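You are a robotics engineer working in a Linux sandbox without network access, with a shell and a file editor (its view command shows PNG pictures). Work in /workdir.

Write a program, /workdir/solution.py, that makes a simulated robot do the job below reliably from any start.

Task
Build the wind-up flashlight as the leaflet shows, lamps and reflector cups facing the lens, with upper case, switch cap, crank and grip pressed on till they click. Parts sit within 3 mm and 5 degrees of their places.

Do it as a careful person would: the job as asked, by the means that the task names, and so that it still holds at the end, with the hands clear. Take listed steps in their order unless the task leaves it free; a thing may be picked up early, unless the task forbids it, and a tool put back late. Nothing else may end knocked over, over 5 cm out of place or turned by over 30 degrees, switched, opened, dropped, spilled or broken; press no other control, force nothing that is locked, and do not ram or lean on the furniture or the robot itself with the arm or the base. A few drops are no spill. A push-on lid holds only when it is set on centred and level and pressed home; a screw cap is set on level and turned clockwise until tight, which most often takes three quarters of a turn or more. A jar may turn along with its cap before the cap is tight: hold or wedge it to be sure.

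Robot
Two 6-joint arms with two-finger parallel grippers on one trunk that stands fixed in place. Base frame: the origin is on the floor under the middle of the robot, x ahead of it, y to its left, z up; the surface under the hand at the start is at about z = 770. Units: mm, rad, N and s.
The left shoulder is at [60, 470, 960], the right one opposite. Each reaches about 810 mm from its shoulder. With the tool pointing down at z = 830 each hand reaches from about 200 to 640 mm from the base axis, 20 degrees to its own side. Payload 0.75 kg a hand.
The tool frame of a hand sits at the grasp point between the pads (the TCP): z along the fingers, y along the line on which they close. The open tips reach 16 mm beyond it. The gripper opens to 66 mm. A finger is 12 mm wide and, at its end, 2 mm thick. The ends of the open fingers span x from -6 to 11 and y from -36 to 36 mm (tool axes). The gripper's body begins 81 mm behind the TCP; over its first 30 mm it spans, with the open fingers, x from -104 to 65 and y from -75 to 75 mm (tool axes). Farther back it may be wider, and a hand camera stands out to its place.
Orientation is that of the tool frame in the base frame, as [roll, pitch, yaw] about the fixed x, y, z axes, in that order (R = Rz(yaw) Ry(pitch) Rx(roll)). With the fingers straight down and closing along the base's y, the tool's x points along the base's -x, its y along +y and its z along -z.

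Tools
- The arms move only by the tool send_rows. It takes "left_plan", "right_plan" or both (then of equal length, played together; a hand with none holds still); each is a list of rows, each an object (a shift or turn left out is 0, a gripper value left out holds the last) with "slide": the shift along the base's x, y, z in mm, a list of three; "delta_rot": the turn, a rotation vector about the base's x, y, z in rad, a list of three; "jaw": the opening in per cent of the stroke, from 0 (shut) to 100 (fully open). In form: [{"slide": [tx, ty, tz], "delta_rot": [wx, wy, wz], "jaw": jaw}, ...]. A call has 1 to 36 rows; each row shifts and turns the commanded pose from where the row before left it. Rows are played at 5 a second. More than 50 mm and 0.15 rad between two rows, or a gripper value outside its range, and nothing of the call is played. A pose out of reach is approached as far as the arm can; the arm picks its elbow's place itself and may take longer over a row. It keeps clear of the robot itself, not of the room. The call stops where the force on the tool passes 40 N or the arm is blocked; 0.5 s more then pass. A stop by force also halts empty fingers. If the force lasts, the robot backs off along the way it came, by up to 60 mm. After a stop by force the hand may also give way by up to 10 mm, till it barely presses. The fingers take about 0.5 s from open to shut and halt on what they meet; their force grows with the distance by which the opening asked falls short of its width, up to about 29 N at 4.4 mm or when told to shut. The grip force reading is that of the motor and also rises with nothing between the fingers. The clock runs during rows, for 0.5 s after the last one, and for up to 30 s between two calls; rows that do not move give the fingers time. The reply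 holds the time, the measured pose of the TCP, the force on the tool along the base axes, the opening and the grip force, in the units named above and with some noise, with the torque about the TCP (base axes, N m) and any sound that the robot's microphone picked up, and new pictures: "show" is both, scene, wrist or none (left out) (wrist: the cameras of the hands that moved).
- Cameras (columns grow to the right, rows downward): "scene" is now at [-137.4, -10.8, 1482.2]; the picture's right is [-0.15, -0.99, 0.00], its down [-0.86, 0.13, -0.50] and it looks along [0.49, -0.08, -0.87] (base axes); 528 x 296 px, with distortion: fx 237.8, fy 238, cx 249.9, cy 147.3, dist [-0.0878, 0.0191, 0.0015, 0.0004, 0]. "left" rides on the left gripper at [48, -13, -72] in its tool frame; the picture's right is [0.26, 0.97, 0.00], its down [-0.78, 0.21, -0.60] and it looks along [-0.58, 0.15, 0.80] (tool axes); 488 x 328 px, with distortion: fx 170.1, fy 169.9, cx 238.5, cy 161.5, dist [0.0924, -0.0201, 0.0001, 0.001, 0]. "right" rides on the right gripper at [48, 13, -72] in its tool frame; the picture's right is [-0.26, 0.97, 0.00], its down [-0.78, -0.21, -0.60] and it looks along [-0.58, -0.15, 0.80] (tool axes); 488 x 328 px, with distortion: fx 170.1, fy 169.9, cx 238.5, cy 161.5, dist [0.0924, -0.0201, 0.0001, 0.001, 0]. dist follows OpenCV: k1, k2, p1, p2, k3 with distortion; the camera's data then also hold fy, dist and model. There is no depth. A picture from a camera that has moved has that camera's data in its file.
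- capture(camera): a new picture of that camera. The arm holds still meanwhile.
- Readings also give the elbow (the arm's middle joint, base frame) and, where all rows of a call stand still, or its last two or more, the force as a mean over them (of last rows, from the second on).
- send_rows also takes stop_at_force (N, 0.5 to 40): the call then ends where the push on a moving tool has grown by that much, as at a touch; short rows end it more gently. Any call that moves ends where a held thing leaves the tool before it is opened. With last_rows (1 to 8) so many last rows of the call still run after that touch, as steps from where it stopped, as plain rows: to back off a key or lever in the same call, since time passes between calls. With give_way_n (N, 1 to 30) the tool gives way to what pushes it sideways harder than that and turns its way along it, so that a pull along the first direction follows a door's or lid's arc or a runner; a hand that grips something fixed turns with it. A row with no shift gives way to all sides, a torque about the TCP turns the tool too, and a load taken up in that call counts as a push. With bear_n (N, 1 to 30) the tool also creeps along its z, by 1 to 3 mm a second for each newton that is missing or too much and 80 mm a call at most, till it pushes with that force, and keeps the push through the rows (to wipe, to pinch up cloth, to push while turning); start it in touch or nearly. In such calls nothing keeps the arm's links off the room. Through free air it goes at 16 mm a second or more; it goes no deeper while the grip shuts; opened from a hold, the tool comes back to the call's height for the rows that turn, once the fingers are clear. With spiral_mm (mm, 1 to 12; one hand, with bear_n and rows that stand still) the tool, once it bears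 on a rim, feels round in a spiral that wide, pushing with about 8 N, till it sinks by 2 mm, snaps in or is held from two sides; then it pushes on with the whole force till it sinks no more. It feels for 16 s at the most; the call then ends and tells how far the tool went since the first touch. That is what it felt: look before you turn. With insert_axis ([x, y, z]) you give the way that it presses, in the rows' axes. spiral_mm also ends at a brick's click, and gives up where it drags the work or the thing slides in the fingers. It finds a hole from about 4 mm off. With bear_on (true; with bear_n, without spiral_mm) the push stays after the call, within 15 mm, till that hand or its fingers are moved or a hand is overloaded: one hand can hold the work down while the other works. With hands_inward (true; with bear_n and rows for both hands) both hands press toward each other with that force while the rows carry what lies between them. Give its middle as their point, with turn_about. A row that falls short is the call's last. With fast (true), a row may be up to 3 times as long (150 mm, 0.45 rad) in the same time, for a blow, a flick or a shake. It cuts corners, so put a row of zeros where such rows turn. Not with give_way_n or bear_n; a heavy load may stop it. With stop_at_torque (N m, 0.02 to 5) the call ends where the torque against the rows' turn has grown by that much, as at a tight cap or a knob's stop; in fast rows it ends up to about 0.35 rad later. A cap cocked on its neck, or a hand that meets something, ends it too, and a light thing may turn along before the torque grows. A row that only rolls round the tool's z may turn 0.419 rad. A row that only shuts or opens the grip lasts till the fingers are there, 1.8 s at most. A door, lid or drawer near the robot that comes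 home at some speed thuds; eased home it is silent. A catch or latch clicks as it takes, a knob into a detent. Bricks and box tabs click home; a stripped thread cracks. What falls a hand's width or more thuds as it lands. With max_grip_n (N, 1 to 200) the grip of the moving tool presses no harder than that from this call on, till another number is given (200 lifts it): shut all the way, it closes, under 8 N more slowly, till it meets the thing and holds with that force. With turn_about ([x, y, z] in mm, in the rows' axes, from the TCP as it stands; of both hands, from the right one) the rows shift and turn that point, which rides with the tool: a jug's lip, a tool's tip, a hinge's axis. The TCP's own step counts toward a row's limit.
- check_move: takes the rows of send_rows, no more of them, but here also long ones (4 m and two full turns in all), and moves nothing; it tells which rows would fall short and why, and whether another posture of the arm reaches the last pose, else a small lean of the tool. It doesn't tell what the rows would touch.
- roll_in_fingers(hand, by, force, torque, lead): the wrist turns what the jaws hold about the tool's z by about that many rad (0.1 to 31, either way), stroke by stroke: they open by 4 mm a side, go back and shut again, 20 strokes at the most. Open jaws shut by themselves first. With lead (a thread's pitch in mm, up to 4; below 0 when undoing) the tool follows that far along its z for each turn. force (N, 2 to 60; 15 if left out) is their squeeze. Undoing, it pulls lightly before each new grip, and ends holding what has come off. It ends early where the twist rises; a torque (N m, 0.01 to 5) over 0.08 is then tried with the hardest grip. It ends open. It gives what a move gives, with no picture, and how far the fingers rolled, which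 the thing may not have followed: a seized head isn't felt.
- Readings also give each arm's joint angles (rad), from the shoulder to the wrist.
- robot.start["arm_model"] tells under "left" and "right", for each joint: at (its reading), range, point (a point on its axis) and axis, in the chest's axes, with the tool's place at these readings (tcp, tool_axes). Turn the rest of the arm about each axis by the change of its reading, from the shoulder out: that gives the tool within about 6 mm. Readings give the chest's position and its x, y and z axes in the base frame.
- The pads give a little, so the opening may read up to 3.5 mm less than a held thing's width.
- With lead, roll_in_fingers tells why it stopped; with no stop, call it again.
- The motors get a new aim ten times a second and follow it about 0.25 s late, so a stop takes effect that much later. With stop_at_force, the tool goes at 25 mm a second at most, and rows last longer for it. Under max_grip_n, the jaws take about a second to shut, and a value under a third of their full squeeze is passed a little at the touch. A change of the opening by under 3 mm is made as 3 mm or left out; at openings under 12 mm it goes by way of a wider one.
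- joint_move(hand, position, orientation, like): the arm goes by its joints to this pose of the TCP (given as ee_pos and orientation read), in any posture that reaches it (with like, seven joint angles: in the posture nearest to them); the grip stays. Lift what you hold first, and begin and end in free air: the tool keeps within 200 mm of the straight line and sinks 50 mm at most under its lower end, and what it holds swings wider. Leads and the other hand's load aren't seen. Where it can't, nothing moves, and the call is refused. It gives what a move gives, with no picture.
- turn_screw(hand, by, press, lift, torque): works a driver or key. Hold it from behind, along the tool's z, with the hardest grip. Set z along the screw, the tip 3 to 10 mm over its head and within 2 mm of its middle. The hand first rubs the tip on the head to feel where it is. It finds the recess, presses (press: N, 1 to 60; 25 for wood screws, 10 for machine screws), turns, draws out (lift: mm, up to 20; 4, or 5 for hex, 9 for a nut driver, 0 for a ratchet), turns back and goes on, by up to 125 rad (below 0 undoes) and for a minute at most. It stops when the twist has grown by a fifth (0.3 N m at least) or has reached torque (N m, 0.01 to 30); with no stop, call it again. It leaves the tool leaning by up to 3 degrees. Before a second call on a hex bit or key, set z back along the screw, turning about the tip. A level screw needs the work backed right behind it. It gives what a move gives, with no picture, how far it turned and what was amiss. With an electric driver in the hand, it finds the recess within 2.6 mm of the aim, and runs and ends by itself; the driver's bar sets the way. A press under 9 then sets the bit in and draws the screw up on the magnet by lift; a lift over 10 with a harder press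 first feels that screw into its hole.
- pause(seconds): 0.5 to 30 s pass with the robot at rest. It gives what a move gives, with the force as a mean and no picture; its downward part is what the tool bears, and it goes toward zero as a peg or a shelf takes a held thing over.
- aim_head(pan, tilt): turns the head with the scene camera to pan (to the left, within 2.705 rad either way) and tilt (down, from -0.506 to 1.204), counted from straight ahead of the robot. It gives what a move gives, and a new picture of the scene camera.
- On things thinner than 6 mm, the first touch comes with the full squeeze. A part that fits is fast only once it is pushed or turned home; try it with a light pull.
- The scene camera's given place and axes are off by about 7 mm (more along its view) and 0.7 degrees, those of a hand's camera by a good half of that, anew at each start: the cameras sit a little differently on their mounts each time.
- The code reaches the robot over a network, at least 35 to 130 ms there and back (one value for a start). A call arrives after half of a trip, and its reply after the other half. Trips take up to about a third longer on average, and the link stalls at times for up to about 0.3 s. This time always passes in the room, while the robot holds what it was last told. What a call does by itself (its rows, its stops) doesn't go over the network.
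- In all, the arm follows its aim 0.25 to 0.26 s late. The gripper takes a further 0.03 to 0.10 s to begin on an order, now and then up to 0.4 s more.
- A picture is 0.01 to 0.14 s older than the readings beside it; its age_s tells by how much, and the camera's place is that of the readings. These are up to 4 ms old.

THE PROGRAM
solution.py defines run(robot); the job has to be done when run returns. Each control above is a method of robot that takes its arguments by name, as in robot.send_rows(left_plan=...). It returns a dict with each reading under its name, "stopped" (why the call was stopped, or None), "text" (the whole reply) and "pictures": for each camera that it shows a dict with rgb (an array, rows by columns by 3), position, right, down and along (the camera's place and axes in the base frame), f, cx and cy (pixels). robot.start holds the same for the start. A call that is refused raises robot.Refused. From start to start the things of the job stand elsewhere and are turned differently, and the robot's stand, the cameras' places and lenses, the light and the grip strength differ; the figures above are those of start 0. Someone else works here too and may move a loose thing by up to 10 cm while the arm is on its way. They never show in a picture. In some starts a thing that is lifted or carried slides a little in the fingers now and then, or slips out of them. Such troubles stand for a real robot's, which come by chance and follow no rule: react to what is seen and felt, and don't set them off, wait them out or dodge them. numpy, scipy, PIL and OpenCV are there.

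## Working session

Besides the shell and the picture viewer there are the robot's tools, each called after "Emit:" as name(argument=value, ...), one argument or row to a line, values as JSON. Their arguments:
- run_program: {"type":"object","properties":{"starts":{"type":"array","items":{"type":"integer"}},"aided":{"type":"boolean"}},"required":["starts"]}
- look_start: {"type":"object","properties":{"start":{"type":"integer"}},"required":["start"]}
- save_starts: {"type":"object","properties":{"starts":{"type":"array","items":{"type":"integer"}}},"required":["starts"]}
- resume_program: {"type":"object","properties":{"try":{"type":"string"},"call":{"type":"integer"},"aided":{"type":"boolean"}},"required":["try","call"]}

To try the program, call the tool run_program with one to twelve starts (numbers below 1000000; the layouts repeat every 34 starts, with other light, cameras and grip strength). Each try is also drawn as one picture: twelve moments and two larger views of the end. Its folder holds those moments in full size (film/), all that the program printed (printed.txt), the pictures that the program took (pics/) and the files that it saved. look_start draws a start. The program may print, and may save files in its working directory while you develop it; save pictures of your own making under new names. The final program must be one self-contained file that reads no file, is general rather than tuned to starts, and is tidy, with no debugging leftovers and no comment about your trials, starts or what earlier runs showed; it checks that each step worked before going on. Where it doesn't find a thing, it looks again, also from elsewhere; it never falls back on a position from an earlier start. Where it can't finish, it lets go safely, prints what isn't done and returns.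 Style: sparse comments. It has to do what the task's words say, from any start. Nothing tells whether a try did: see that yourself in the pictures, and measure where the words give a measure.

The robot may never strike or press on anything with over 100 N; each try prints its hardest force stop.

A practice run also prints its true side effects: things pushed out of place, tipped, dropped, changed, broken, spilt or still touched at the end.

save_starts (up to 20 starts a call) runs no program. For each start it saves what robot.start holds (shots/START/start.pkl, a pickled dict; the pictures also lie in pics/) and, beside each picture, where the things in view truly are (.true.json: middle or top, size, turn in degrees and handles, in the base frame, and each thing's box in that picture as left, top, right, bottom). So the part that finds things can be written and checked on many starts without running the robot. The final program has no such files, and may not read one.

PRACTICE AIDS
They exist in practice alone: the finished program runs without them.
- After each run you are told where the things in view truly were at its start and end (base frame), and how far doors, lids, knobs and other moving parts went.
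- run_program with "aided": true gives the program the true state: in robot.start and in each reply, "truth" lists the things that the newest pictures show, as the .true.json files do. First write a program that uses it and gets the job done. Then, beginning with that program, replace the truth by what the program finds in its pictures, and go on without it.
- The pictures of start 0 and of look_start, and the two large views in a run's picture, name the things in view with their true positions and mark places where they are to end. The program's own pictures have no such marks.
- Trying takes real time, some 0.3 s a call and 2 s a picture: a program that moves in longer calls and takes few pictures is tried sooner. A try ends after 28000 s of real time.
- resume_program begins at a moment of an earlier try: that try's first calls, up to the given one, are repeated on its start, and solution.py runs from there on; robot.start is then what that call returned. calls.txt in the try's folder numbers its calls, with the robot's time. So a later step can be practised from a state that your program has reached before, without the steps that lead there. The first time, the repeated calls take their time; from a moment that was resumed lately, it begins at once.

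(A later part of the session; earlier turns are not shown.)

View /workdir/v/a.png

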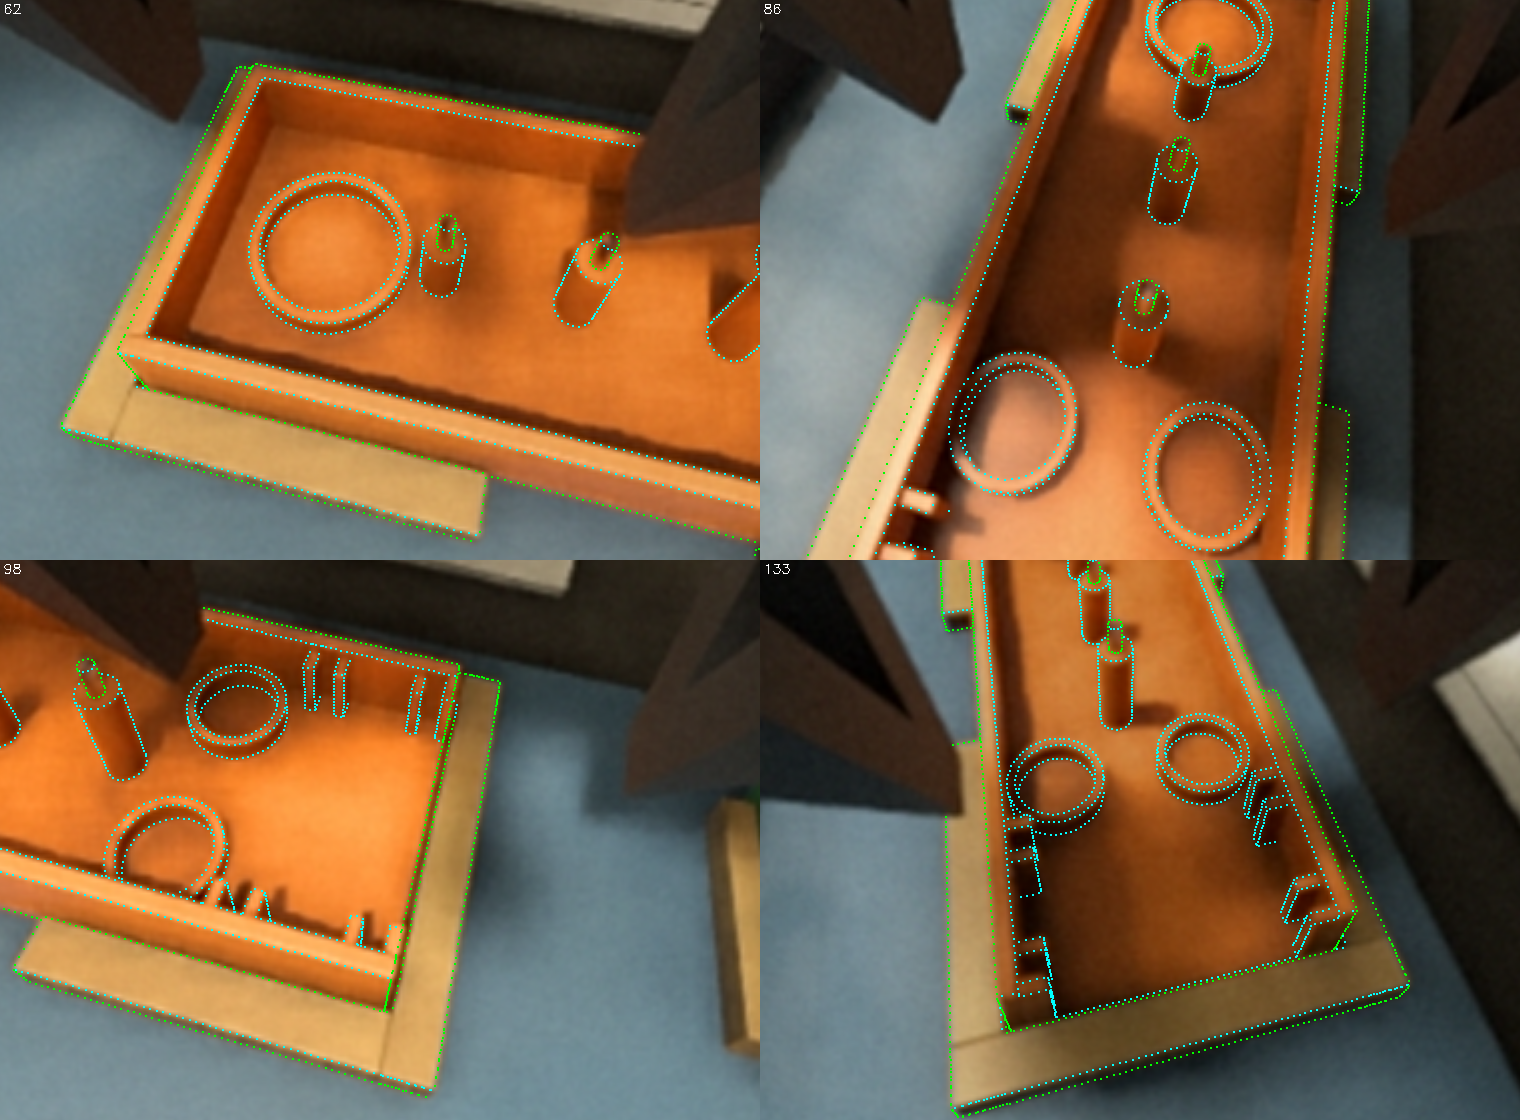

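```bash
cd /workdir; ls -la; wc -l src/*.py dev.py lib0.py
```

```text
total 104
drwxr-xr-x  9 agent agent 4096 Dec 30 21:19 .
drwxr-xr-x 22 root  root  4096 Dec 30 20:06 ..
drwxr-xr-x  2 agent agent 4096 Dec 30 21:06 __pycache__
-rw-r--r--  1 agent agent 2329 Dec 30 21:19 calib_case.py
-rw-r--r--  1 agent agent 1355 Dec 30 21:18 calib_finger.py
-rw-r--r--  1 agent agent 4822 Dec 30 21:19 case_cal.pkl
-rw-r--r--  1 agent agent 1441 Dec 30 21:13 crops.py
-rw-r--r--  1 agent agent 5354 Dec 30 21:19 dev.py
-rw-r--r--  1 agent agent  736 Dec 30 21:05 kin.py
-rw-r--r--  1 agent agent 3254 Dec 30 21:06 lib0.py
-rw-r--r--  1 agent agent  818 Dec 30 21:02 mont.py
drwxr-xr-x  2 agent agent 4096 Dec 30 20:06 pics
drwxr-xr-x  7 agent agent 4096 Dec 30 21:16 runs
drwxr-xr-x 42 agent agent 4096 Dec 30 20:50 shots
-rw-r--r--  1 agent agent  781 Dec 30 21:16 solution.py
drwxr-xr-x  2 agent agent 4096 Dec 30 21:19 src
drwxr-xr-x  3 agent agent 4096 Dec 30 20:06 start0
-rw-r--r--  1 agent agent 1812 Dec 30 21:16 t1.py
-rw-r--r--  1 agent agent  513 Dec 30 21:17 t2.py
-rw-r--r--  1 agent agent 1645 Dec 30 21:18 t3.py
-rw-r--r--  1 agent agent  648 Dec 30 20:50 tab.py
-rw-r--r--  1 agent agent  263 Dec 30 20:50 up.py
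drwxr-xr-x  2 agent agent 4096 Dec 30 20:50 v
   78 src/a_geom.py
  119 src/b_shape.py
  195 src/c_view.py
   10 src/d_models.py
   85 dev.py
   64 lib0.py
  551 total
```

```bash
cd /workdir; cat src/a_geom.py src/b_shape.py src/c_view.py src/d_models.py
```

```text
import numpy as np
import cv2
from scipy.spatial.transform import Rotation

DEG = np.pi / 180
EX, EY, EZ = np.eye(3)


# ---------------------------------------------------------------- geometry

def norm(v):
    return float(np.linalg.norm(v))


def unit(v):
    v = np.asarray(v, float)
    return v / (np.linalg.norm(v, axis=-1, keepdims=True) + 1e-12)


def rot(w):
    return cv2.Rodrigues(np.asarray(w, float))[0]


def rotvec(R):
    return Rotation.from_matrix(R).as_rotvec()


def frame(R=None, p=(0, 0, 0)):
    T = np.eye(4)
    if R is not None:
        T[:3, :3] = R
    T[:3, 3] = p
    return T


def shift(x=0.0, y=0.0, z=0.0):
    return frame(None, (x, y, z))


def turn(w):
    return frame(rot(w))


def inv(T):
    return frame(T[:3, :3].T, -T[:3, :3].T @ T[:3, 3])


def apply(T, X):
    return np.asarray(X, float) @ T[:3, :3].T + T[:3, 3]


def nudge(T, x):
    """T shifted by x[:3] and turned by x[3:] about its own origin, in outer axes."""
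    return frame(rot(x[3:]) @ T[:3, :3], T[:3, 3] + x[:3])


def gap(A, B):
    """The nudge that takes B to A."""
    return np.r_[A[:3, 3] - B[:3, 3], rotvec(A[:3, :3] @ B[:3, :3].T)]


def align(a, b):
    """The shortest rotation that takes direction a to b."""
    a, b = unit(a), unit(b)
    axis = np.cross(a, b)
    if norm(axis) < 1e-9:
        axis = np.cross(a, EX if abs(a[0]) < 0.9 else EY)
    return rot(unit(axis) * np.arccos(np.clip(a @ b, -1, 1)))


def angle(a, b):
    return float(np.arccos(np.clip(unit(a) @ unit(b), -1, 1)))


def wrap(a):
    return (a + np.pi) % (2 * np.pi) - np.pi


# ---------------------------------------------------------------- solid models

CORNERS = np.array([[x, y, z] for z in (0, 1) for y in (0, 1) for x in (0, 1)])
BLOCK_EDGES = np.array([(i, i + k) for k in (1, 2, 4) for i in range(8) if not i & k])
BLOCK_FACES = np.array([(0, 2, 6, 4), (1, 3, 7, 5), (0, 1, 5, 4), (2, 3, 7, 6), (0, 1, 3, 2), (4, 5, 7, 6)])
(VOID, TABLE, MAT, WOOD, ORANGE, STEEL, BRASS, GREEN, WHITE, YELLOW, RED, CYAN, BLACK, GREY, GLASS,
 HOLE, FINGER) = range(17)


def box(x, y, z, stuff):
    span = np.array([sorted(x), sorted(y), sorted(z)], float)
    return dict(corners=span[np.arange(3), CORNERS], stuff=stuff)


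def rod(radius, z, stuff, at=(0, 0), bore=0.0, axes=None):
    """A cylinder or tube from z[0] to z[1] along the third of axes."""
    axes = np.eye(3) if axes is None else axes
    return dict(radius=radius, bore=bore, half=abs(z[1] - z[0]) / 2, stuff=stuff, axes=axes,
                centre=axes @ [at[0], at[1], (z[0] + z[1]) / 2])


class Shape:
    """A union of six-sided blocks and cylinders that can be ray-cast and gives its edges."""

    def __init__(self, pieces, step=2.0):
        self.pieces = pieces
        blocks = [p for p in pieces if 'corners' in p]
        rods = [p for p in pieces if 'radius' in p]
        self.stuff = np.array([p['stuff'] for p in blocks + rods])
        self.corners = np.array([p['corners'] for p in blocks]).reshape(-1, 8, 3)
        quad = self.corners[:, BLOCK_FACES]
        normal = unit(np.cross(quad[:, :, 2] - quad[:, :, 0], quad[:, :, 3] - quad[:, :, 1]))
        middle = quad.mean(2)
        outward = ((middle - self.corners.mean(1, keepdims=True)) * normal).sum(-1, keepdims=True)
        self.normal = normal * np.sign(outward)
        self.offset = (self.normal * middle).sum(-1)
        self.radius, self.bore, self.half = (np.array([p[k] for p in rods], float) for k in ('radius', 'bore', 'half'))
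        self.centre = np.array([p['centre'] for p in rods]).reshape(-1, 3)
        self.axes = np.array([p['axes'] for p in rods]).reshape(-1, 3, 3)
        self.points, self.tangents = self.fixed_edges(step)

    def fixed_edges(self, step):
        points, tangents = [], []

        def along(length, least):
            n = max(least, int(length / step))
            return (np.arange(n)[:, None] + 0.5) / n

        for a, b in self.corners[:, BLOCK_EDGES].reshape(-1, 2, 3):
            t = along(norm(b - a), 1)
            points.append(a + t * (b - a))
            tangents.append(np.tile(unit(b - a), (len(t), 1)))
        for c, A, r0, r1, h in zip(self.centre, self.axes, self.radius, self.bore, self.half):
            for r, z in [(r, z) for r in (r0, r1) if r for z in (-h, h)]:
                t = 2 * np.pi * along(2 * np.pi * r, 12)
                points.append(c + r * (np.cos(t) * A[:, 0] + np.sin(t) * A[:, 1]) + z * A[:, 2])
                tangents.append(np.cos(t) * A[:, 1] - np.sin(t) * A[:, 0])
        self.runs = [along(2 * h, 1) * 2 - 1 for h in self.half]
        return np.vstack(points), np.vstack(tangents)

    def edges(self, eye):
        """Points and tangents of the sharp edges, and of the cylinders' outlines as seen from eye."""
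        points, tangents = [self.points], [self.tangents]
        for c, A, r, h, t in zip(self.centre, self.axes, self.radius, self.half, self.runs):
            e = (eye - c) @ A
            spread = np.arccos(min(1.0, r / (np.hypot(e[0], e[1]) + 1e-9)))
            for a in np.arctan2(e[1], e[0]) + np.array([spread, -spread]):
                points.append(c + A @ [r * np.cos(a), r * np.sin(a), 0] + t * h * A[:, 2])
                tangents.append(np.tile(A[:, 2], (len(t), 1)))
        return np.vstack(points), np.vstack(tangents)

    def cast(self, eye, rays):
        """For each ray: the parameter of its first hit (inf for none), the normal and the stuff there."""
        n = len(rays)
        every = np.arange(n)
        reach, normal, stuff = np.full(n, np.inf), np.zeros((n, 3)), np.zeros(n, int)
        if len(self.corners):
            slope = (self.normal.transpose(1, 0, 2) @ rays.T).astype(np.float32)
            t = (self.offset - self.normal @ eye).T[..., None].astype(np.float32) / (slope + 1e-12)
            entries = np.where(slope < 0, t, -1e9)
            enter, leave = entries.max(0), np.where(slope < 0, 1e9, t).min(0)
            enter[(enter > leave) | (enter < 0)] = np.inf
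            k = enter.argmin(0)
            reach, stuff = enter[k, every].astype(float), self.stuff[k]
            normal = self.normal[k, entries[:, k, every].argmax(0)]
        if len(self.radius):
            o = np.einsum('pi,pij->jp', eye - self.centre, self.axes)[..., None]
            d = self.axes.transpose(2, 0, 1) @ rays.T + 1e-12
            a = d[0] ** 2 + d[1] ** 2
            mid = -(o[0] * d[0] + o[1] * d[1]) / a
            rest = mid ** 2 - (o[0] ** 2 + o[1] ** 2) / a
            outer, inner = (np.sqrt(np.maximum(rest + r[:, None] ** 2 / a, 0)) for r in (self.radius, self.bore))
            level, thick = -o[2] / d[2], self.half[:, None] / np.abs(d[2])
            enter, leave = np.maximum(mid - outer, level - thick), np.minimum(mid + outer, level + thick)
            hollow = np.abs(enter - mid) < inner
            enter = np.where(hollow, mid + inner, enter)
            enter[(enter >= leave) | (enter < 0)] = np.inf
            k = enter.argmin(0)
            i = every[enter[k, every] < reach]
            k = k[i]
            reach[i], stuff[i] = enter[k, i], self.stuff[len(self.corners) + k]
            local = (o[:, k, 0] + reach[i] * d[:, k, i]).T
            flat = reach[i] == (level - thick)[k, i]
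            local = unit(np.where(flat[:, None], local * EZ, local * [1, 1, 0]))
            normal[i] = np.einsum('nij,nj->ni', self.axes[k], local * np.where(hollow[k, i], -1, 1)[:, None])
        return reach, normal, np.where(np.isfinite(reach), stuff, VOID)


def cast(bodies, rays):
    """First hits of rays from the origin on (shape, pose) pairs: depth, normal, stuff, index of the body."""
    n = len(rays)
    depth, normal, stuff, owner = np.full(n, 1e6), np.zeros((n, 3)), np.zeros(n, int), np.full(n, -1)
    for k, (shape, T) in enumerate(bodies):
        t, nrm, st = shape.cast(inv(T)[:3, 3], rays @ T[:3, :3])
        hit = t < depth
        depth[hit], normal[hit], stuff[hit], owner[hit] = t[hit], nrm[hit] @ T[:3, :3].T, st[hit], k
    return depth, normal, stuff, owner


# ---------------------------------------------------------------- pictures and model fitting

class View:
    """A picture without lens distortion. pose: the camera in the room; bodies: what rides with it."""
    ZOOM = 2
    maps = {}

    def __init__(self, picture):
        rgb = np.asarray(picture['rgb'])
        self.h, self.w = rgb.shape[:2]
        self.f = float(picture['f'])
        self.c = np.array([picture['cx'], picture['cy']], float)
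        key = (self.f, *self.c, self.h, self.w)
        if key not in self.maps:
            K = np.array([[self.f, 0, self.c[0]], [0, picture.get('fy', self.f), self.c[1]], [0, 0, 1]])
            ideal = np.array([[self.f, 0, self.c[0]], [0, self.f, self.c[1]], [0, 0, 1 / self.ZOOM]]) * self.ZOOM
            mx, my = cv2.initUndistortRectifyMap(K, np.array(picture.get('dist', np.zeros(5)), float), None, ideal,
                                                 (self.w * self.ZOOM, self.h * self.ZOOM), cv2.CV_32FC1)
            inside = (mx > 1) & (mx < self.w - 2) & (my > 1) & (my < self.h - 2)
            self.maps[key] = mx, my, inside[::self.ZOOM, ::self.ZOOM]
        mx, my, self.inside = self.maps[key]
        self.fine = cv2.remap(rgb.astype(np.float32), mx, my, cv2.INTER_CUBIC, borderMode=cv2.BORDER_REPLICATE)
        self.fine = np.maximum(self.fine, 0)
        self.rgb = np.ascontiguousarray(self.fine[::self.ZOOM, ::self.ZOOM])
        axes = Rotation.from_matrix(np.array([picture[k] for k in ('right', 'down', 'along')]).T).as_matrix()
        self.pose = frame(axes, picture['position'])
        self.bodies = []

    def pixel(self, P):
        return P[..., :2] / np.maximum(P[..., 2:], 1e-3) * self.f + self.c

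    def see(self, X):
        return self.pixel(apply(inv(self.pose), X))

    def rays(self, uv):
        uv = np.asarray(uv, float)
        return np.concatenate([(uv - self.c) / self.f, np.ones(uv.shape[:-1] + (1,))], -1)

    def on_plane(self, uv, z):
        d = self.rays(uv) @ self.pose[:3, :3].T
        return self.pose[:3, 3] + d * (z - self.pose[2, 3]) / np.minimum(d[..., 2:], -1e-3)

    def shows(self, uv):
        i = np.clip(np.rint(uv), 0, [self.w - 1, self.h - 1]).astype(int)
        return self.inside[i[..., 1], i[..., 0]] & (np.abs(i - uv).max(-1) < 1)

    def sample(self, uv):
        m = (np.asarray(uv) * self.ZOOM).astype(np.float32)
        return cv2.remap(self.fine, m, None, cv2.INTER_LINEAR, borderMode=cv2.BORDER_REPLICATE)


def tone(rgb):
    """Log brightness and two log colour ratios; shadows change only the first."""
    v = np.log(rgb + 12.0)
    return np.stack([np.log(rgb.mean(-1) + 12.0), v[..., 0] - v[..., 1], v[..., 2] - v[..., 1]], -1)


class Outline:
    """The edge points of a shape at pose T that a view shows, with the stuff on their two sides."""

    def __init__(self, view, shape, T, others=()):
        to_cam = inv(view.pose)
        C = to_cam @ T
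        X, tangent = shape.edges(inv(C)[:3, 3])
        P = apply(C, X)
        index = np.flatnonzero((P[:, 2] > 20) & view.shows(view.pixel(P)))
        P, tangent = P[index], tangent[index] @ C[:3, :3].T
        uv = view.pixel(P)
        run = tangent[:, :2] - P[:, :2] / P[:, 2:] * tangent[:, 2:]
        normal = unit(run) @ [[0, 1], [-1, 0]]
        bodies = [(shape, C)] + [(s, to_cam @ S) for s, S in others] + view.bodies
        sides = np.array([-0.12, 0.12])[:, None, None] * normal + uv
        depth, facing, stuff, owner = (a.reshape((2, len(uv)) + a.shape[1:])
                                       for a in cast(bodies, view.rays(sides.reshape(-1, 2))))
        on = (np.abs(depth - P[:, 2]) < 0.018 * P[:, 2]) & (owner == 0)
        step = np.abs(depth[0] - depth[1]) > 0.02 * P[:, 2]
        real = (stuff[0] != stuff[1]) | step | ((facing[0] * facing[1]).sum(-1) < 0.7)
        keep = on.any(0) & real & (depth.min(0) > 0.982 * P[:, 2]) & (np.linalg.norm(run, axis=1) > 0.25)
        flip = ~on[0]
        normal[flip] *= -1
        stuff = np.where(flip, stuff[::-1], stuff)
        self.view = view
        self.index, self.uv, self.normal = index[keep], uv[keep], normal[keep]
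        self.X = X[self.index]
        self.inner, self.outer = stuff[:, keep]
        self.border = self.inner != self.outer
        self.length = (np.linalg.norm(run, axis=1) * view.f / P[:, 2])[keep]
        if view.bodies and len(self.uv):
            near = self.uv + np.array([-2.0, 2.0])[:, None, None] * self.normal
            depth, _, stuff, _ = cast(view.bodies, view.rays(near.reshape(-1, 2)))
            hidden = (stuff == FINGER).reshape(2, -1) & (depth.reshape(2, -1) < P[keep, 2] + 3)
            self.only(~hidden.any(0) | (self.inner == FINGER))

    def only(self, keep):
        for k in ('index', 'uv', 'normal', 'X', 'inner', 'outer', 'border', 'length'):
            setattr(self, k, getattr(self, k)[keep])
        return self

    def search(self, uv, reach):
        """Where the picture's edges lie along the normals from uv: offsets, and strengths from 0 to 1."""
        t = np.arange(-reach - 2, reach + 2.01, 0.5)
        line = uv[:, None] + t[:, None] * self.normal[:, None]
        aside = (self.normal @ [[0, 1], [-1, 0]])[:, None] * 0.9
        rgb = sum(self.view.sample(line + s * aside) for s in (-1, 0, 1)) / 3
        change = tone(rgb)
        change = change[:, 3:] - change[:, :-3]
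        colour = np.where(self.border, 2.5, 1.0)[:, None]
        power = np.sqrt(change[..., 0] ** 2 + colour ** 2 * (change[..., 1:] ** 2).sum(-1))
        sharp = np.linalg.norm(rgb[:, 3:] - rgb[:, :-3], axis=-1)
        t = (t[3:] + t[:-3])[1:-1] / 2
        mid = sharp[:, 1:-1]
        peak = (mid >= sharp[:, :-2]) & (mid > sharp[:, 2:])
        power = np.maximum(power[:, 1:-1], np.maximum(power[:, 2:], power[:, :-2]))
        strength = np.where(peak, power ** 2 / (power ** 2 + 0.15 ** 2), 0)
        merit = strength * np.sqrt(power) * np.exp(-0.5 * (t / (0.6 * reach + 0.3)) ** 2)
        k = merit.argmax(1)
        i = np.arange(len(k))
        a, b, c = sharp[i, k], sharp[i, k + 1], sharp[i, k + 2]
        return t[k] + 0.25 * np.clip((c - a) / (2 * b - a - c + 1e-6), -1, 1), strength[i, k]


def spread(shift_mm, turn_deg, axes=None):
    """The information matrix of a pose that is known to these sigmas, along the given axes."""
    sigma = np.r_[np.ones(3) * shift_mm, np.ones(3) * turn_deg * DEG]
    A = np.kron(np.eye(2), np.eye(3) if axes is None else axes)
    return A @ np.diag(sigma ** -2.0) @ A.T


def edge_rows(outline, T):
    """Pixel places of an outline's points for the pose T, and their change along the normals with a nudge."""
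    view = outline.view
    W = apply(T, outline.X)
    P = apply(inv(view.pose), W)
    n = outline.normal
    g = np.c_[n, -(n * P[:, :2]).sum(1) / P[:, 2]] * view.f / P[:, 2:] @ view.pose[:3, :3].T
    return view.pixel(P), np.c_[g, np.cross(W - T[:3, 3], g)]


class Fit:
    """Refines the pose of a shape so that its edges lie on those in the views."""

    def __init__(self, views, shape, T, info, others=(), reaches=(5, 3, 2, 1.5), prior=None):
        prior = T if prior is None else prior
        self.info, self.score, self.count = info, 0.0, 0
        drawn, outlines = None, []
        for reach in reaches:
            if drawn is None or norm(gap(T, drawn) * [1, 1, 1, 25, 25, 25]) > 1.0:
                drawn = T
                outlines = [o for o in (Outline(v, shape, T, others) for v in views) if len(o.uv) > 3]
            if not outlines:
                break
            rows, offsets, strengths = [], [], []
            for o in outlines:
                uv, J = edge_rows(o, T)
                offset, strength = o.search(uv, reach)
                rows.append(J)
                offsets.append(offset)
                strengths.append(strength)
            J, offset, strength = np.vstack(rows), np.concatenate(offsets), np.concatenate(strengths)
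            worth = np.concatenate([np.where(o.border, 1.0, 0.4) * np.minimum(o.length, 1.5) for o in outlines])
            x, away = np.zeros(6), gap(T, prior)
            for width in np.array([1.0, 0.6, 0.4, 0.3, 0.25]) * reach:
                w = worth * strength / (1 + ((offset - J @ x) / width) ** 2) ** 2 / (0.35 + 0.25 * reach) ** 2
                self.info = info + J.T @ (w[:, None] * J)
                x = np.linalg.solve(self.info, J.T @ (w * offset) - info @ away)
            T = nudge(T, x)
            self.miss = offset - J @ x
            self.hits = strength * np.exp(-0.5 * (self.miss / 0.6) ** 2)
            self.count, self.score = float(worth.sum()), float(worth @ self.hits / worth.sum())
        self.T, self.outlines = T, outlines
        self.sigma = np.sqrt(np.diag(np.linalg.inv(self.info)))


def slide(view, outline, radius, step=1.5, count=1):
    """The best shifts of an outline across the picture, as (score, shift in pixels)."""
    if not hasattr(view, 'slopes'):
        t = cv2.GaussianBlur(tone(view.rgb).astype(np.float32), (0, 0), 0.8) * np.float32([1, 2.5, 2.5])
        gx, gy = (cv2.Sobel(t, -1, 1 - k, k, scale=0.25) for k in (0, 1))
        power = np.array([np.linalg.norm(gx * np.cos(a) + gy * np.sin(a), axis=-1) for a in np.arange(8) * np.pi / 8])
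        power = np.maximum(power - 0.5 * np.roll(power, 4, 0), 0)
        view.slopes = power / (power + 0.2) * view.inside
    every = max(1, len(outline.uv) // 250)
    uv, normal, border = outline.uv[::every], outline.normal[::every], outline.border[::every]
    bins = np.rint(np.arctan2(normal[:, 1], normal[:, 0]) * 8 / np.pi).astype(int) % 8
    t = np.arange(-radius, radius + 0.01, step)
    x = np.clip(np.rint(uv[:, :1] + t), 0, view.w - 1).astype(int)
    y = np.clip(np.rint(uv[:, 1:] + t), 0, view.h - 1).astype(int)
    worth = np.where(border, 1.0, 0.3)
    score = np.tensordot(worth / worth.sum(), view.slopes[bins[:, None, None], y[:, :, None], x[:, None]], 1)
    score = score.astype(np.float32)
    peaks = np.argwhere(score >= cv2.dilate(score, np.ones((3, 3))))
    best = sorted(peaks, key=lambda p: -score[p[0], p[1]])[:count]
    return [(float(score[i, j]), np.array([t[j], t[i]])) for i, j in best]


# ---------------------------------------------------------------- the hand and the parts

def fingers(width):
    sections = [(16, -4.4, 5.3, 0, 1.5), (-6, -12.4, 9.4, 2.2, 11.9), (-40, -24.9, 17.5, 5.6, 23.1),
                (-44, -25, 24, 6, 25), (-70, -25, 27, 8, 28)]
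    return [dict(stuff=FINGER, corners=np.array([[s[1 + i], side * (width / 2 + s[3 + j]), s[0]]
                                                 for s in pair for j in (0, 1) for i in (0, 1)]))
            for side in (-1, 1) for pair in zip(sections, sections[1:])]
```

```bash
cd /workdir; cat dev.py lib0.py calib_case.py solution.py
```

```text
import glob,pickle,sys,time
for _f in sorted(glob.glob('/workdir/src/*.py')):
    exec(compile(open(_f).read(),_f,'exec'))
np.set_printoptions(suppress=True,linewidth=200,precision=2)
def sheet(ims,cols,out='/workdir/v/a.png'):
    H=max(i.shape[0] for i in ims); W=max(i.shape[1] for i in ims)
    o=np.zeros((H*((len(ims)+cols-1)//cols),W*min(cols,len(ims)),3),np.uint8)
    for k,i in enumerate(ims): o[k//cols*H:k//cols*H+i.shape[0],k%cols*W:k%cols*W+i.shape[1]]=i
    cv2.imwrite(out,o[...,::-1])
def overlay(view,items,centre=None,size=(120,120),s=3,label='',others=(),gamma=1.0,flip=True):
    """items: list of (shape,T)"""
    outs=[Outline(view,sh,T,[b for k,b in enumerate(items) if k!=i]+list(others)) for i,(sh,T) in enumerate(items)]
    if centre is None:
        uv=outs[0].uv; centre=(uv.min(0)+uv.max(0))/2 if len(uv) else view.c
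    x0=np.array(centre)-np.array(size)/2
    g=np.stack(np.meshgrid(np.arange(int(size[0]*s)),np.arange(int(size[1]*s))),-1)/s+x0
    im=(255*(np.clip(view.sample(g),0,255)/255)**gamma).astype(np.uint8)
    for k,o in enumerate(outs):
        for u,b in zip(o.uv,o.border):
            p=np.rint((u-x0)*s).astype(int)
            if 0<=p[0]<im.shape[1] and 0<=p[1]<im.shape[0]:
                im[p[1]:p[1]+(1 if s<4 else 2),p[0]:p[0]+(1 if s<4 else 2)]=[(0,255,0) if b else (0,255,255),(255,0,255),(255,255,0),(255,255,255)][k%4]
    im=im[::-1,::-1].copy() if flip else im
    cv2.putText(im,label,(3,13),0,0.45,(255,255,255),1)
    return im
def bundle(make,P,items,rounds=((4,1),(3,1),(2,1),(1.5,1),(1.5,1)),fixed=(),sig=3.0,step=1.5137,verbose=True,crease=0.5):
    """items: list of dict(views,T,info,[prior],[others],[kw]); make(p,**kw)->pieces. Refines P and each T"""
    names=[k for k in P if k not in fixed]; P=dict(P); P0=dict(P)
    def mk(P,kw): return Shape(make(type('o',(),P),**kw),step)
    for it in items: it.setdefault('prior',it['T'])
    for reach,_ in rounds:
        cache={}; blocks=[]
        for it in items:
            T=it['T']; rows=[]
            for v in it['views']:
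                kw=getattr(v,'kw',it.get('kw',{})); key=repr(kw)
                if key not in cache:
                    sh=mk(P,kw); alt=[]
                    for k in names:
                        for e in (1e-3,-1e-3):
                            a=mk({**P,k:P[k]+e},kw)
                            if len(a.edges(EZ*100+EX*100)[0])==len(sh.edges(EZ*100+EX*100)[0]): break
                        alt.append((a,e))
                    cache[key]=sh,alt
                sh,alt=cache[key]
                o=Outline(v,sh,T,it.get('others',()))
                if 'keep' in it: o.only(it['keep'](o))
                if len(o.uv)<4: continue
                uv,J=edge_rows(o,T); off,st=o.search(uv,reach)
                eye=inv(inv(v.pose)@T)[:3,3]
                Jp=np.array([((a.edges(eye)[0][o.index]-o.X)@T[:3,:3].T*J[:,:3]).sum(1)/e for a,e in alt]).T.reshape(len(J),len(names))
                rows.append((J,Jp,off,st*np.where(o.border,1,crease)*np.minimum(o.length,1.5)))
            blocks.append([np.concatenate(z) for z in zip(*rows)] if rows else None)
        xp=np.zeros(len(names)); xs=[np.zeros(6) for _ in items]
        for width in np.array([1,.6,.4,.3,.25])*reach:
            H=np.eye(len(names))/sig**2; g=-np.array([P[k]-P0[k] for k in names])/sig**2; keep=[]
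            for it,b,x in zip(items,blocks,xs):
                if b is None: keep.append(None); continue
                J,Jp,off,w0=b; res=off-J@x-Jp@xp; w=w0/(1+(res/width)**2)**2/0.5**2
                A=it['info']+J.T@(w[:,None]*J); B=J.T@(w[:,None]*Jp); a=J.T@(w*off)-it['info']@gap(it['T'],it['prior'])
                Ai=np.linalg.inv(A); H+=Jp.T@(w[:,None]*Jp)-B.T@Ai@B; g+=Jp.T@(w*off)-B.T@Ai@a; keep.append((Ai,B,a))
                it['score']=(w0*np.exp(-.5*(res/.6)**2)).sum()/len(w0); it['rms']=np.sqrt((w*res**2).sum()/w.sum()); it['A']=A
            xp=np.linalg.solve(H,g); xs=[k[0]@(k[2]-k[1]@xp) if k else np.zeros(6) for k in keep]
        for it,x in zip(items,xs): it['T']=nudge(it['T'],x)
        for k,d in zip(names,xp): P[k]=float(P[k]+d)
    sd=np.sqrt(np.diag(np.linalg.inv(H)))
    if verbose: print(', '.join('%s=%.2f(%.2f)'%(k,P[k],s) for k,s in zip(names,sd))); print('score',np.array([it.get('score',0) for it in items]),'rms',np.mean([it.get('rms',0) for it in items]))
    return P
def tool_of(r,h): return frame(Rotation.from_euler('xyz',r[h+'_orientation']).as_matrix(),r[h+'_ee_pos'])
def obj(P): return type('o',(),P)
def mount_of(L,h,n=12):
    """camera pose in the true tool frame from the fingers"""
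    E=[e for e in L if h in e['r'].get('pictures',{}) and e['r'][h+'_width']>64]
    E=E[::max(1,len(E)//n)]; V=[]
    Cs=[inv(tool_of(e['r'],h))@View(e['r']['pictures'][h]).pose for e in E]
    C=nudge(Cs[0],np.mean([gap(c,Cs[0]) for c in Cs],0))
    for e in E:
        v=View(e['r']['pictures'][h]); v.pose=C; V.append(v)
    sh=Shape(fingers(65.9)[0:2]+fingers(65.9)[4:6])
    best=max((Fit(V[:3],sh,shift(0,0,z),spread(4,.5),reaches=(8,5,3,2),prior=np.eye(4)) for z in(-6,0,6)),key=lambda f:f.score)
    f=Fit(V,sh,best.T,spread(4,.5),reaches=(2,1.5),prior=np.eye(4))
    return inv(f.T)@C
def view_of(e,h,mount):
    v=View(e['r']['pictures'][h]); v.pose=tool_of(e['r'],h)@mount; v.bodies=[(Shape(fingers(e['r'][h+'_width'])),inv(mount))]; v.h_=h; v.e=e
    return v
import numpy as np, pickle, time
from scipy.spatial.transform import Rotation as Rot
np.set_printoptions(suppress=True,linewidth=200,precision=2)
DOWN=np.diag([-1.,1,-1])
def Rz(a): c,s=np.cos(a),np.sin(a); return np.array([[c,-s,0],[s,c,0],[0,0,1]])
def Ry(a): c,s=np.cos(a),np.sin(a); return np.array([[c,0,s],[0,1,0],[-s,0,c]])
def Rx(a): c,s=np.cos(a),np.sin(a); return np.array([[1,0,0],[0,c,-s],[0,s,c]])
def rv(w): return Rot.from_rotvec(w).as_matrix()
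def lg(R): return Rot.from_matrix(R).as_rotvec()
D=np.pi/180
L1,L2,L3,OFF=305.87,300.,199.7,0.1974
SG={'left':-1,'right':1}
LO=np.array([-3.05,-1.81,0.035,-3.05,-1.83,-3.05]);HI=np.array([3.05,1.22,3.10,3.05,2.19,3.05])
J6=[0,1,3,4,5,6]
def fk(h,q):
    s=SG[h]; a=q[1]+OFF; b=q[1]+q[2]; A=Rz(s*q[0])
    w=np.array([60,-470*s,960.])+A@np.array([L1*np.sin(a)+L2*np.sin(b),0,L1*np.cos(a)+L2*np.cos(b)])
    R=A@Ry(b)@Rz(s*q[3])@Ry(q[4])@Rz(s*q[5])
    return w+L3*R[:,2],R
def ik(h,p,R):
    s=SG[h]; w=p-L3*R[:,2]-[60,-470*s,960.]
    az=np.arctan2(w[1],w[0]); r=np.hypot(w[0],w[1]); d=np.hypot(r,w[2])
    if d>L1+L2-1: return None
    a=np.arctan2(r,w[2])-np.arccos((L1*L1+d*d-L2*L2)/(2*L1*d))
    b=np.arctan2(r-L1*np.sin(a),w[2]-L1*np.cos(a))
    M=(Rz(az)@Ry(b)).T@R
    return np.array([s*az,a-OFF,b-a+OFF,s*np.arctan2(M[1,2],M[0,2]),np.arccos(M[2,2]),s*np.arctan2(M[2,1],-M[2,0])])
def pose(r,h): return np.array(r[h+'_ee_pos']),Rot.from_euler('xyz',r[h+'_orientation']).as_matrix()
def tool(yaw,lean=0,az=0):
    return rv(np.array([np.sin(az),-np.cos(az),0])*lean)@Rz(yaw)@DOWN
def reach(h,p,R):
    return np.linalg.norm(p-L3*R[:,2]-[60,-470*SG[h],960.])
class Bot:
    def __init__(s,robot):
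        s.robot=robot; s.r=robot.start; s.log=[]
        s.cmd={h:pose(s.r,h) for h in SG}
    def rows(s,h,poses):
        p0,R0=s.cmd[h]; out=[]
        for p,R in poses:
            out.append(dict(slide=(p-p0).tolist(),delta_rot=lg(R@R0.T).tolist())); p0,R0=p,R
        s.cmd[h]=(p0,R0); return out
    def go(s,h,p,R,show='none',jaw=None,tag='',still=0,**kw):
        p=np.array(p,float); q1=ik(h,p,R); p0,R0=s.cmd[h]; q0=ik(h,p0,R0)
        assert q1 is not None and (q1>LO).all() and (q1<HI).all(),(p,q1)
        n=1
        while True:
            P=[(p0,R0)]+[(p0+(p-p0)*t,fk(h,q0+(q1-q0)*t)[1]) for t in np.arange(1,n+1)/n]
            if all(np.linalg.norm(a[0]-b[0])<45 and np.linalg.norm(lg(a[1]@b[1].T))<0.14 for a,b in zip(P,P[1:])): break
            n+=1
        rows=s.rows(h,P[1:])+[{}]*still
        if jaw is not None: rows[0]['jaw']=jaw
        while rows:
            r=s.robot.send_rows(**{h+'_plan':rows[:36]},show=show if len(rows)<=36 else 'none',**kw); rows=rows[36:]
        s.r=r; s.log.append(dict(tag=tag,h=h,p=p,R=R,r=r))
        if r['stopped']: print('STOP',tag,r['stopped'])
        return r
    def cap(s,cam,tag=''):
        r=s.robot.capture(camera=cam); r={**s.r,**r}; s.log.append(dict(tag=tag,h=cam,r=r)); return r
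    def save(s): pickle.dump(s.log,open('log.pkl','wb'))
def lean_for(h,p,yaw,minlean=0):
    az=np.arctan2(p[1]+470*SG[h],p[0]-60)
    for l in np.arange(minlean,55,3)*D:
        R=tool(yaw,l,az); q=ik(h,np.array(p,float),R)
        if reach(h,np.array(p),R)<585 and q is not None and (q>LO+.05).all() and (q<HI-.05).all(): return R
from dev import *
L=pickle.load(open('runs/006_start0/log.pkl','rb'))
M={h:mount_of(L,h) for h in('left','right')}; print(M)
TC=frame(rot([0,0,-np.pi/2]),[420,70,779])
P=dict(X=75,Y=28,H=19.5,F=3,W=3,jx=83.7,jy=36.7,jh=6.3,jg=75.8,jgy=28.8,g=20,cx=34.2,cy=15.2,ch=7,co=9.6,ci=8,dx=-52,dh=8.4,do=14.2,di=12.4,p1=-32,p2=-8,p3=18,t1=24.4,t2=28.8,t3=33.1,s1=17,s2=21.6,s3=26.1,pr=3.5,pin=1.3,
  r1=73.1,r2a=67.1,r2b=69,r3a=52.1,r3b=54.1,r4a=46.1,r4b=48.1,ry=20.7,rh=17.6,ox=0,oy=0)
def make(p):
    o=[box((-p.X,p.X),(-p.Y,p.Y),(0,p.F),ORANGE),box((-p.X,-p.X+p.W),(-p.Y,p.Y),(0,p.H),ORANGE),rod(p.do,(p.F,p.dh),ORANGE,(p.dx,0),p.di)]
    for s in(-1,1):
        o+=[box((-p.X,p.X),(s*p.Y,s*(p.Y-p.W)),(0,p.H),ORANGE),rod(p.co,(p.F,p.ch),ORANGE,(p.cx,s*p.cy),p.ci)]
        o+=[box(x,(s*p.ry,s*(p.Y-1)),(p.F,p.rh),ORANGE) for x in((p.r1,p.X),(p.r2a,p.r2b),(p.r3a,p.r3b),(p.r4a,p.r4b))]
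        o+=[box((p.ox+s*p.jg,p.ox+s*p.jx),(p.oy-p.jy,p.oy+p.jy),(0,p.jh),WOOD)]+[box((p.ox+s*p.g,p.ox+s*p.jx),(p.oy+t*p.jy,p.oy+t*p.jgy),(0,p.jh),WOOD) for t in(-1,1)]
    for x,s,t in((p.p1,p.s1,p.t1),(p.p2,p.s2,p.t2),(p.p3,p.s3,p.t3)):
        o+=[rod(p.pr,(p.F,s),ORANGE,(x,0)),rod(p.pin,(s,t),STEEL,(x,0))]
    return o
if __name__=='__main__':
    sh=Shape(make(obj(P))); items=[]; rng=np.random.default_rng(0)
    for i,e in enumerate(L):
        if e['tag']=='lower case' and e['r'].get('pictures'):
            v=view_of(e,e['h'],M[e['h']]); t0=time.time(); best=None
            x0=np.array([0,10,2.5,0,5*DEG,2*DEG] if e['h']=='left' else [3,10,3,0,-1.5*DEG,-2.5*DEG])
            F=[Fit([v],sh,nudge(TC,x0+rng.normal(size=6)*[2,2,1.5,.01,.01,.005]),spread(12,4),reaches=(6,4,3,2,1.5,1.5),prior=TC) for k in range(8)]
            best=max(F,key=lambda f:f.score)
            print(i,round(best.score,2),sum(f.score>best.score-.02 for f in F),gap(best.T,TC)*[1,1,1,57,57,57],best.sigma*[1,1,1,57,57,57],round(time.time()-t0,2))
            items.append(dict(views=[v],T=best.T,info=spread(15,5),prior=TC,i=i))
    P=bundle(make,P,items,fixed=('X',),rounds=[(r,1) for r in(1.5,1.5,1.5,1.2,1.2)])
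    pickle.dump((P,[(it['i'],it['T']) for it in items],M),open('case_cal.pkl','wb'))
    sh=Shape(make(obj(P)),1)
    sheet([overlay(it['views'][0],[(sh,it['T'])],(244,105),(190,140),4,str(it['i'])) for it in [items[k] for k in(3,11,15,21)]],2)
import sys; sys.path.insert(0,'/workdir')
from lib0 import *
def run(robot):
    b=Bot(robot)
    b.go('right',[300,-350,1000],DOWN)
    for h,p,R in (('left',[530,180,900],tool(0,50*D,0)),('right',[500,130,900],tool(30*D,55*D,30*D))):
        if h=='right': b.go('left',[300,350,1000],DOWN); p=[440,60,900]; R=tool(50*D,50*D,50*D)
        b.go(h,p,R)
        for j in (100,80,60,45,30,15,0,100):
            r=b.go(h,p,R,'wrist',jaw=j,still=4,tag='jaw'); print(j,r[h+'_width'])
    b.go('right',[330,-150,930],tool(90*D,70*D,90*D))
    for yaw in (0,-45,-90,-135):
        b.go('left',[330,-30,900],tool(yaw*D,15*D,-60*D),jaw=100 if yaw else 0,still=3); b.cap('right','side')
    b.go('left',[330,-30,900],tool(-90*D,15*D,-60*D),jaw=0,still=3); b.cap('right','side')
    b.save()
```

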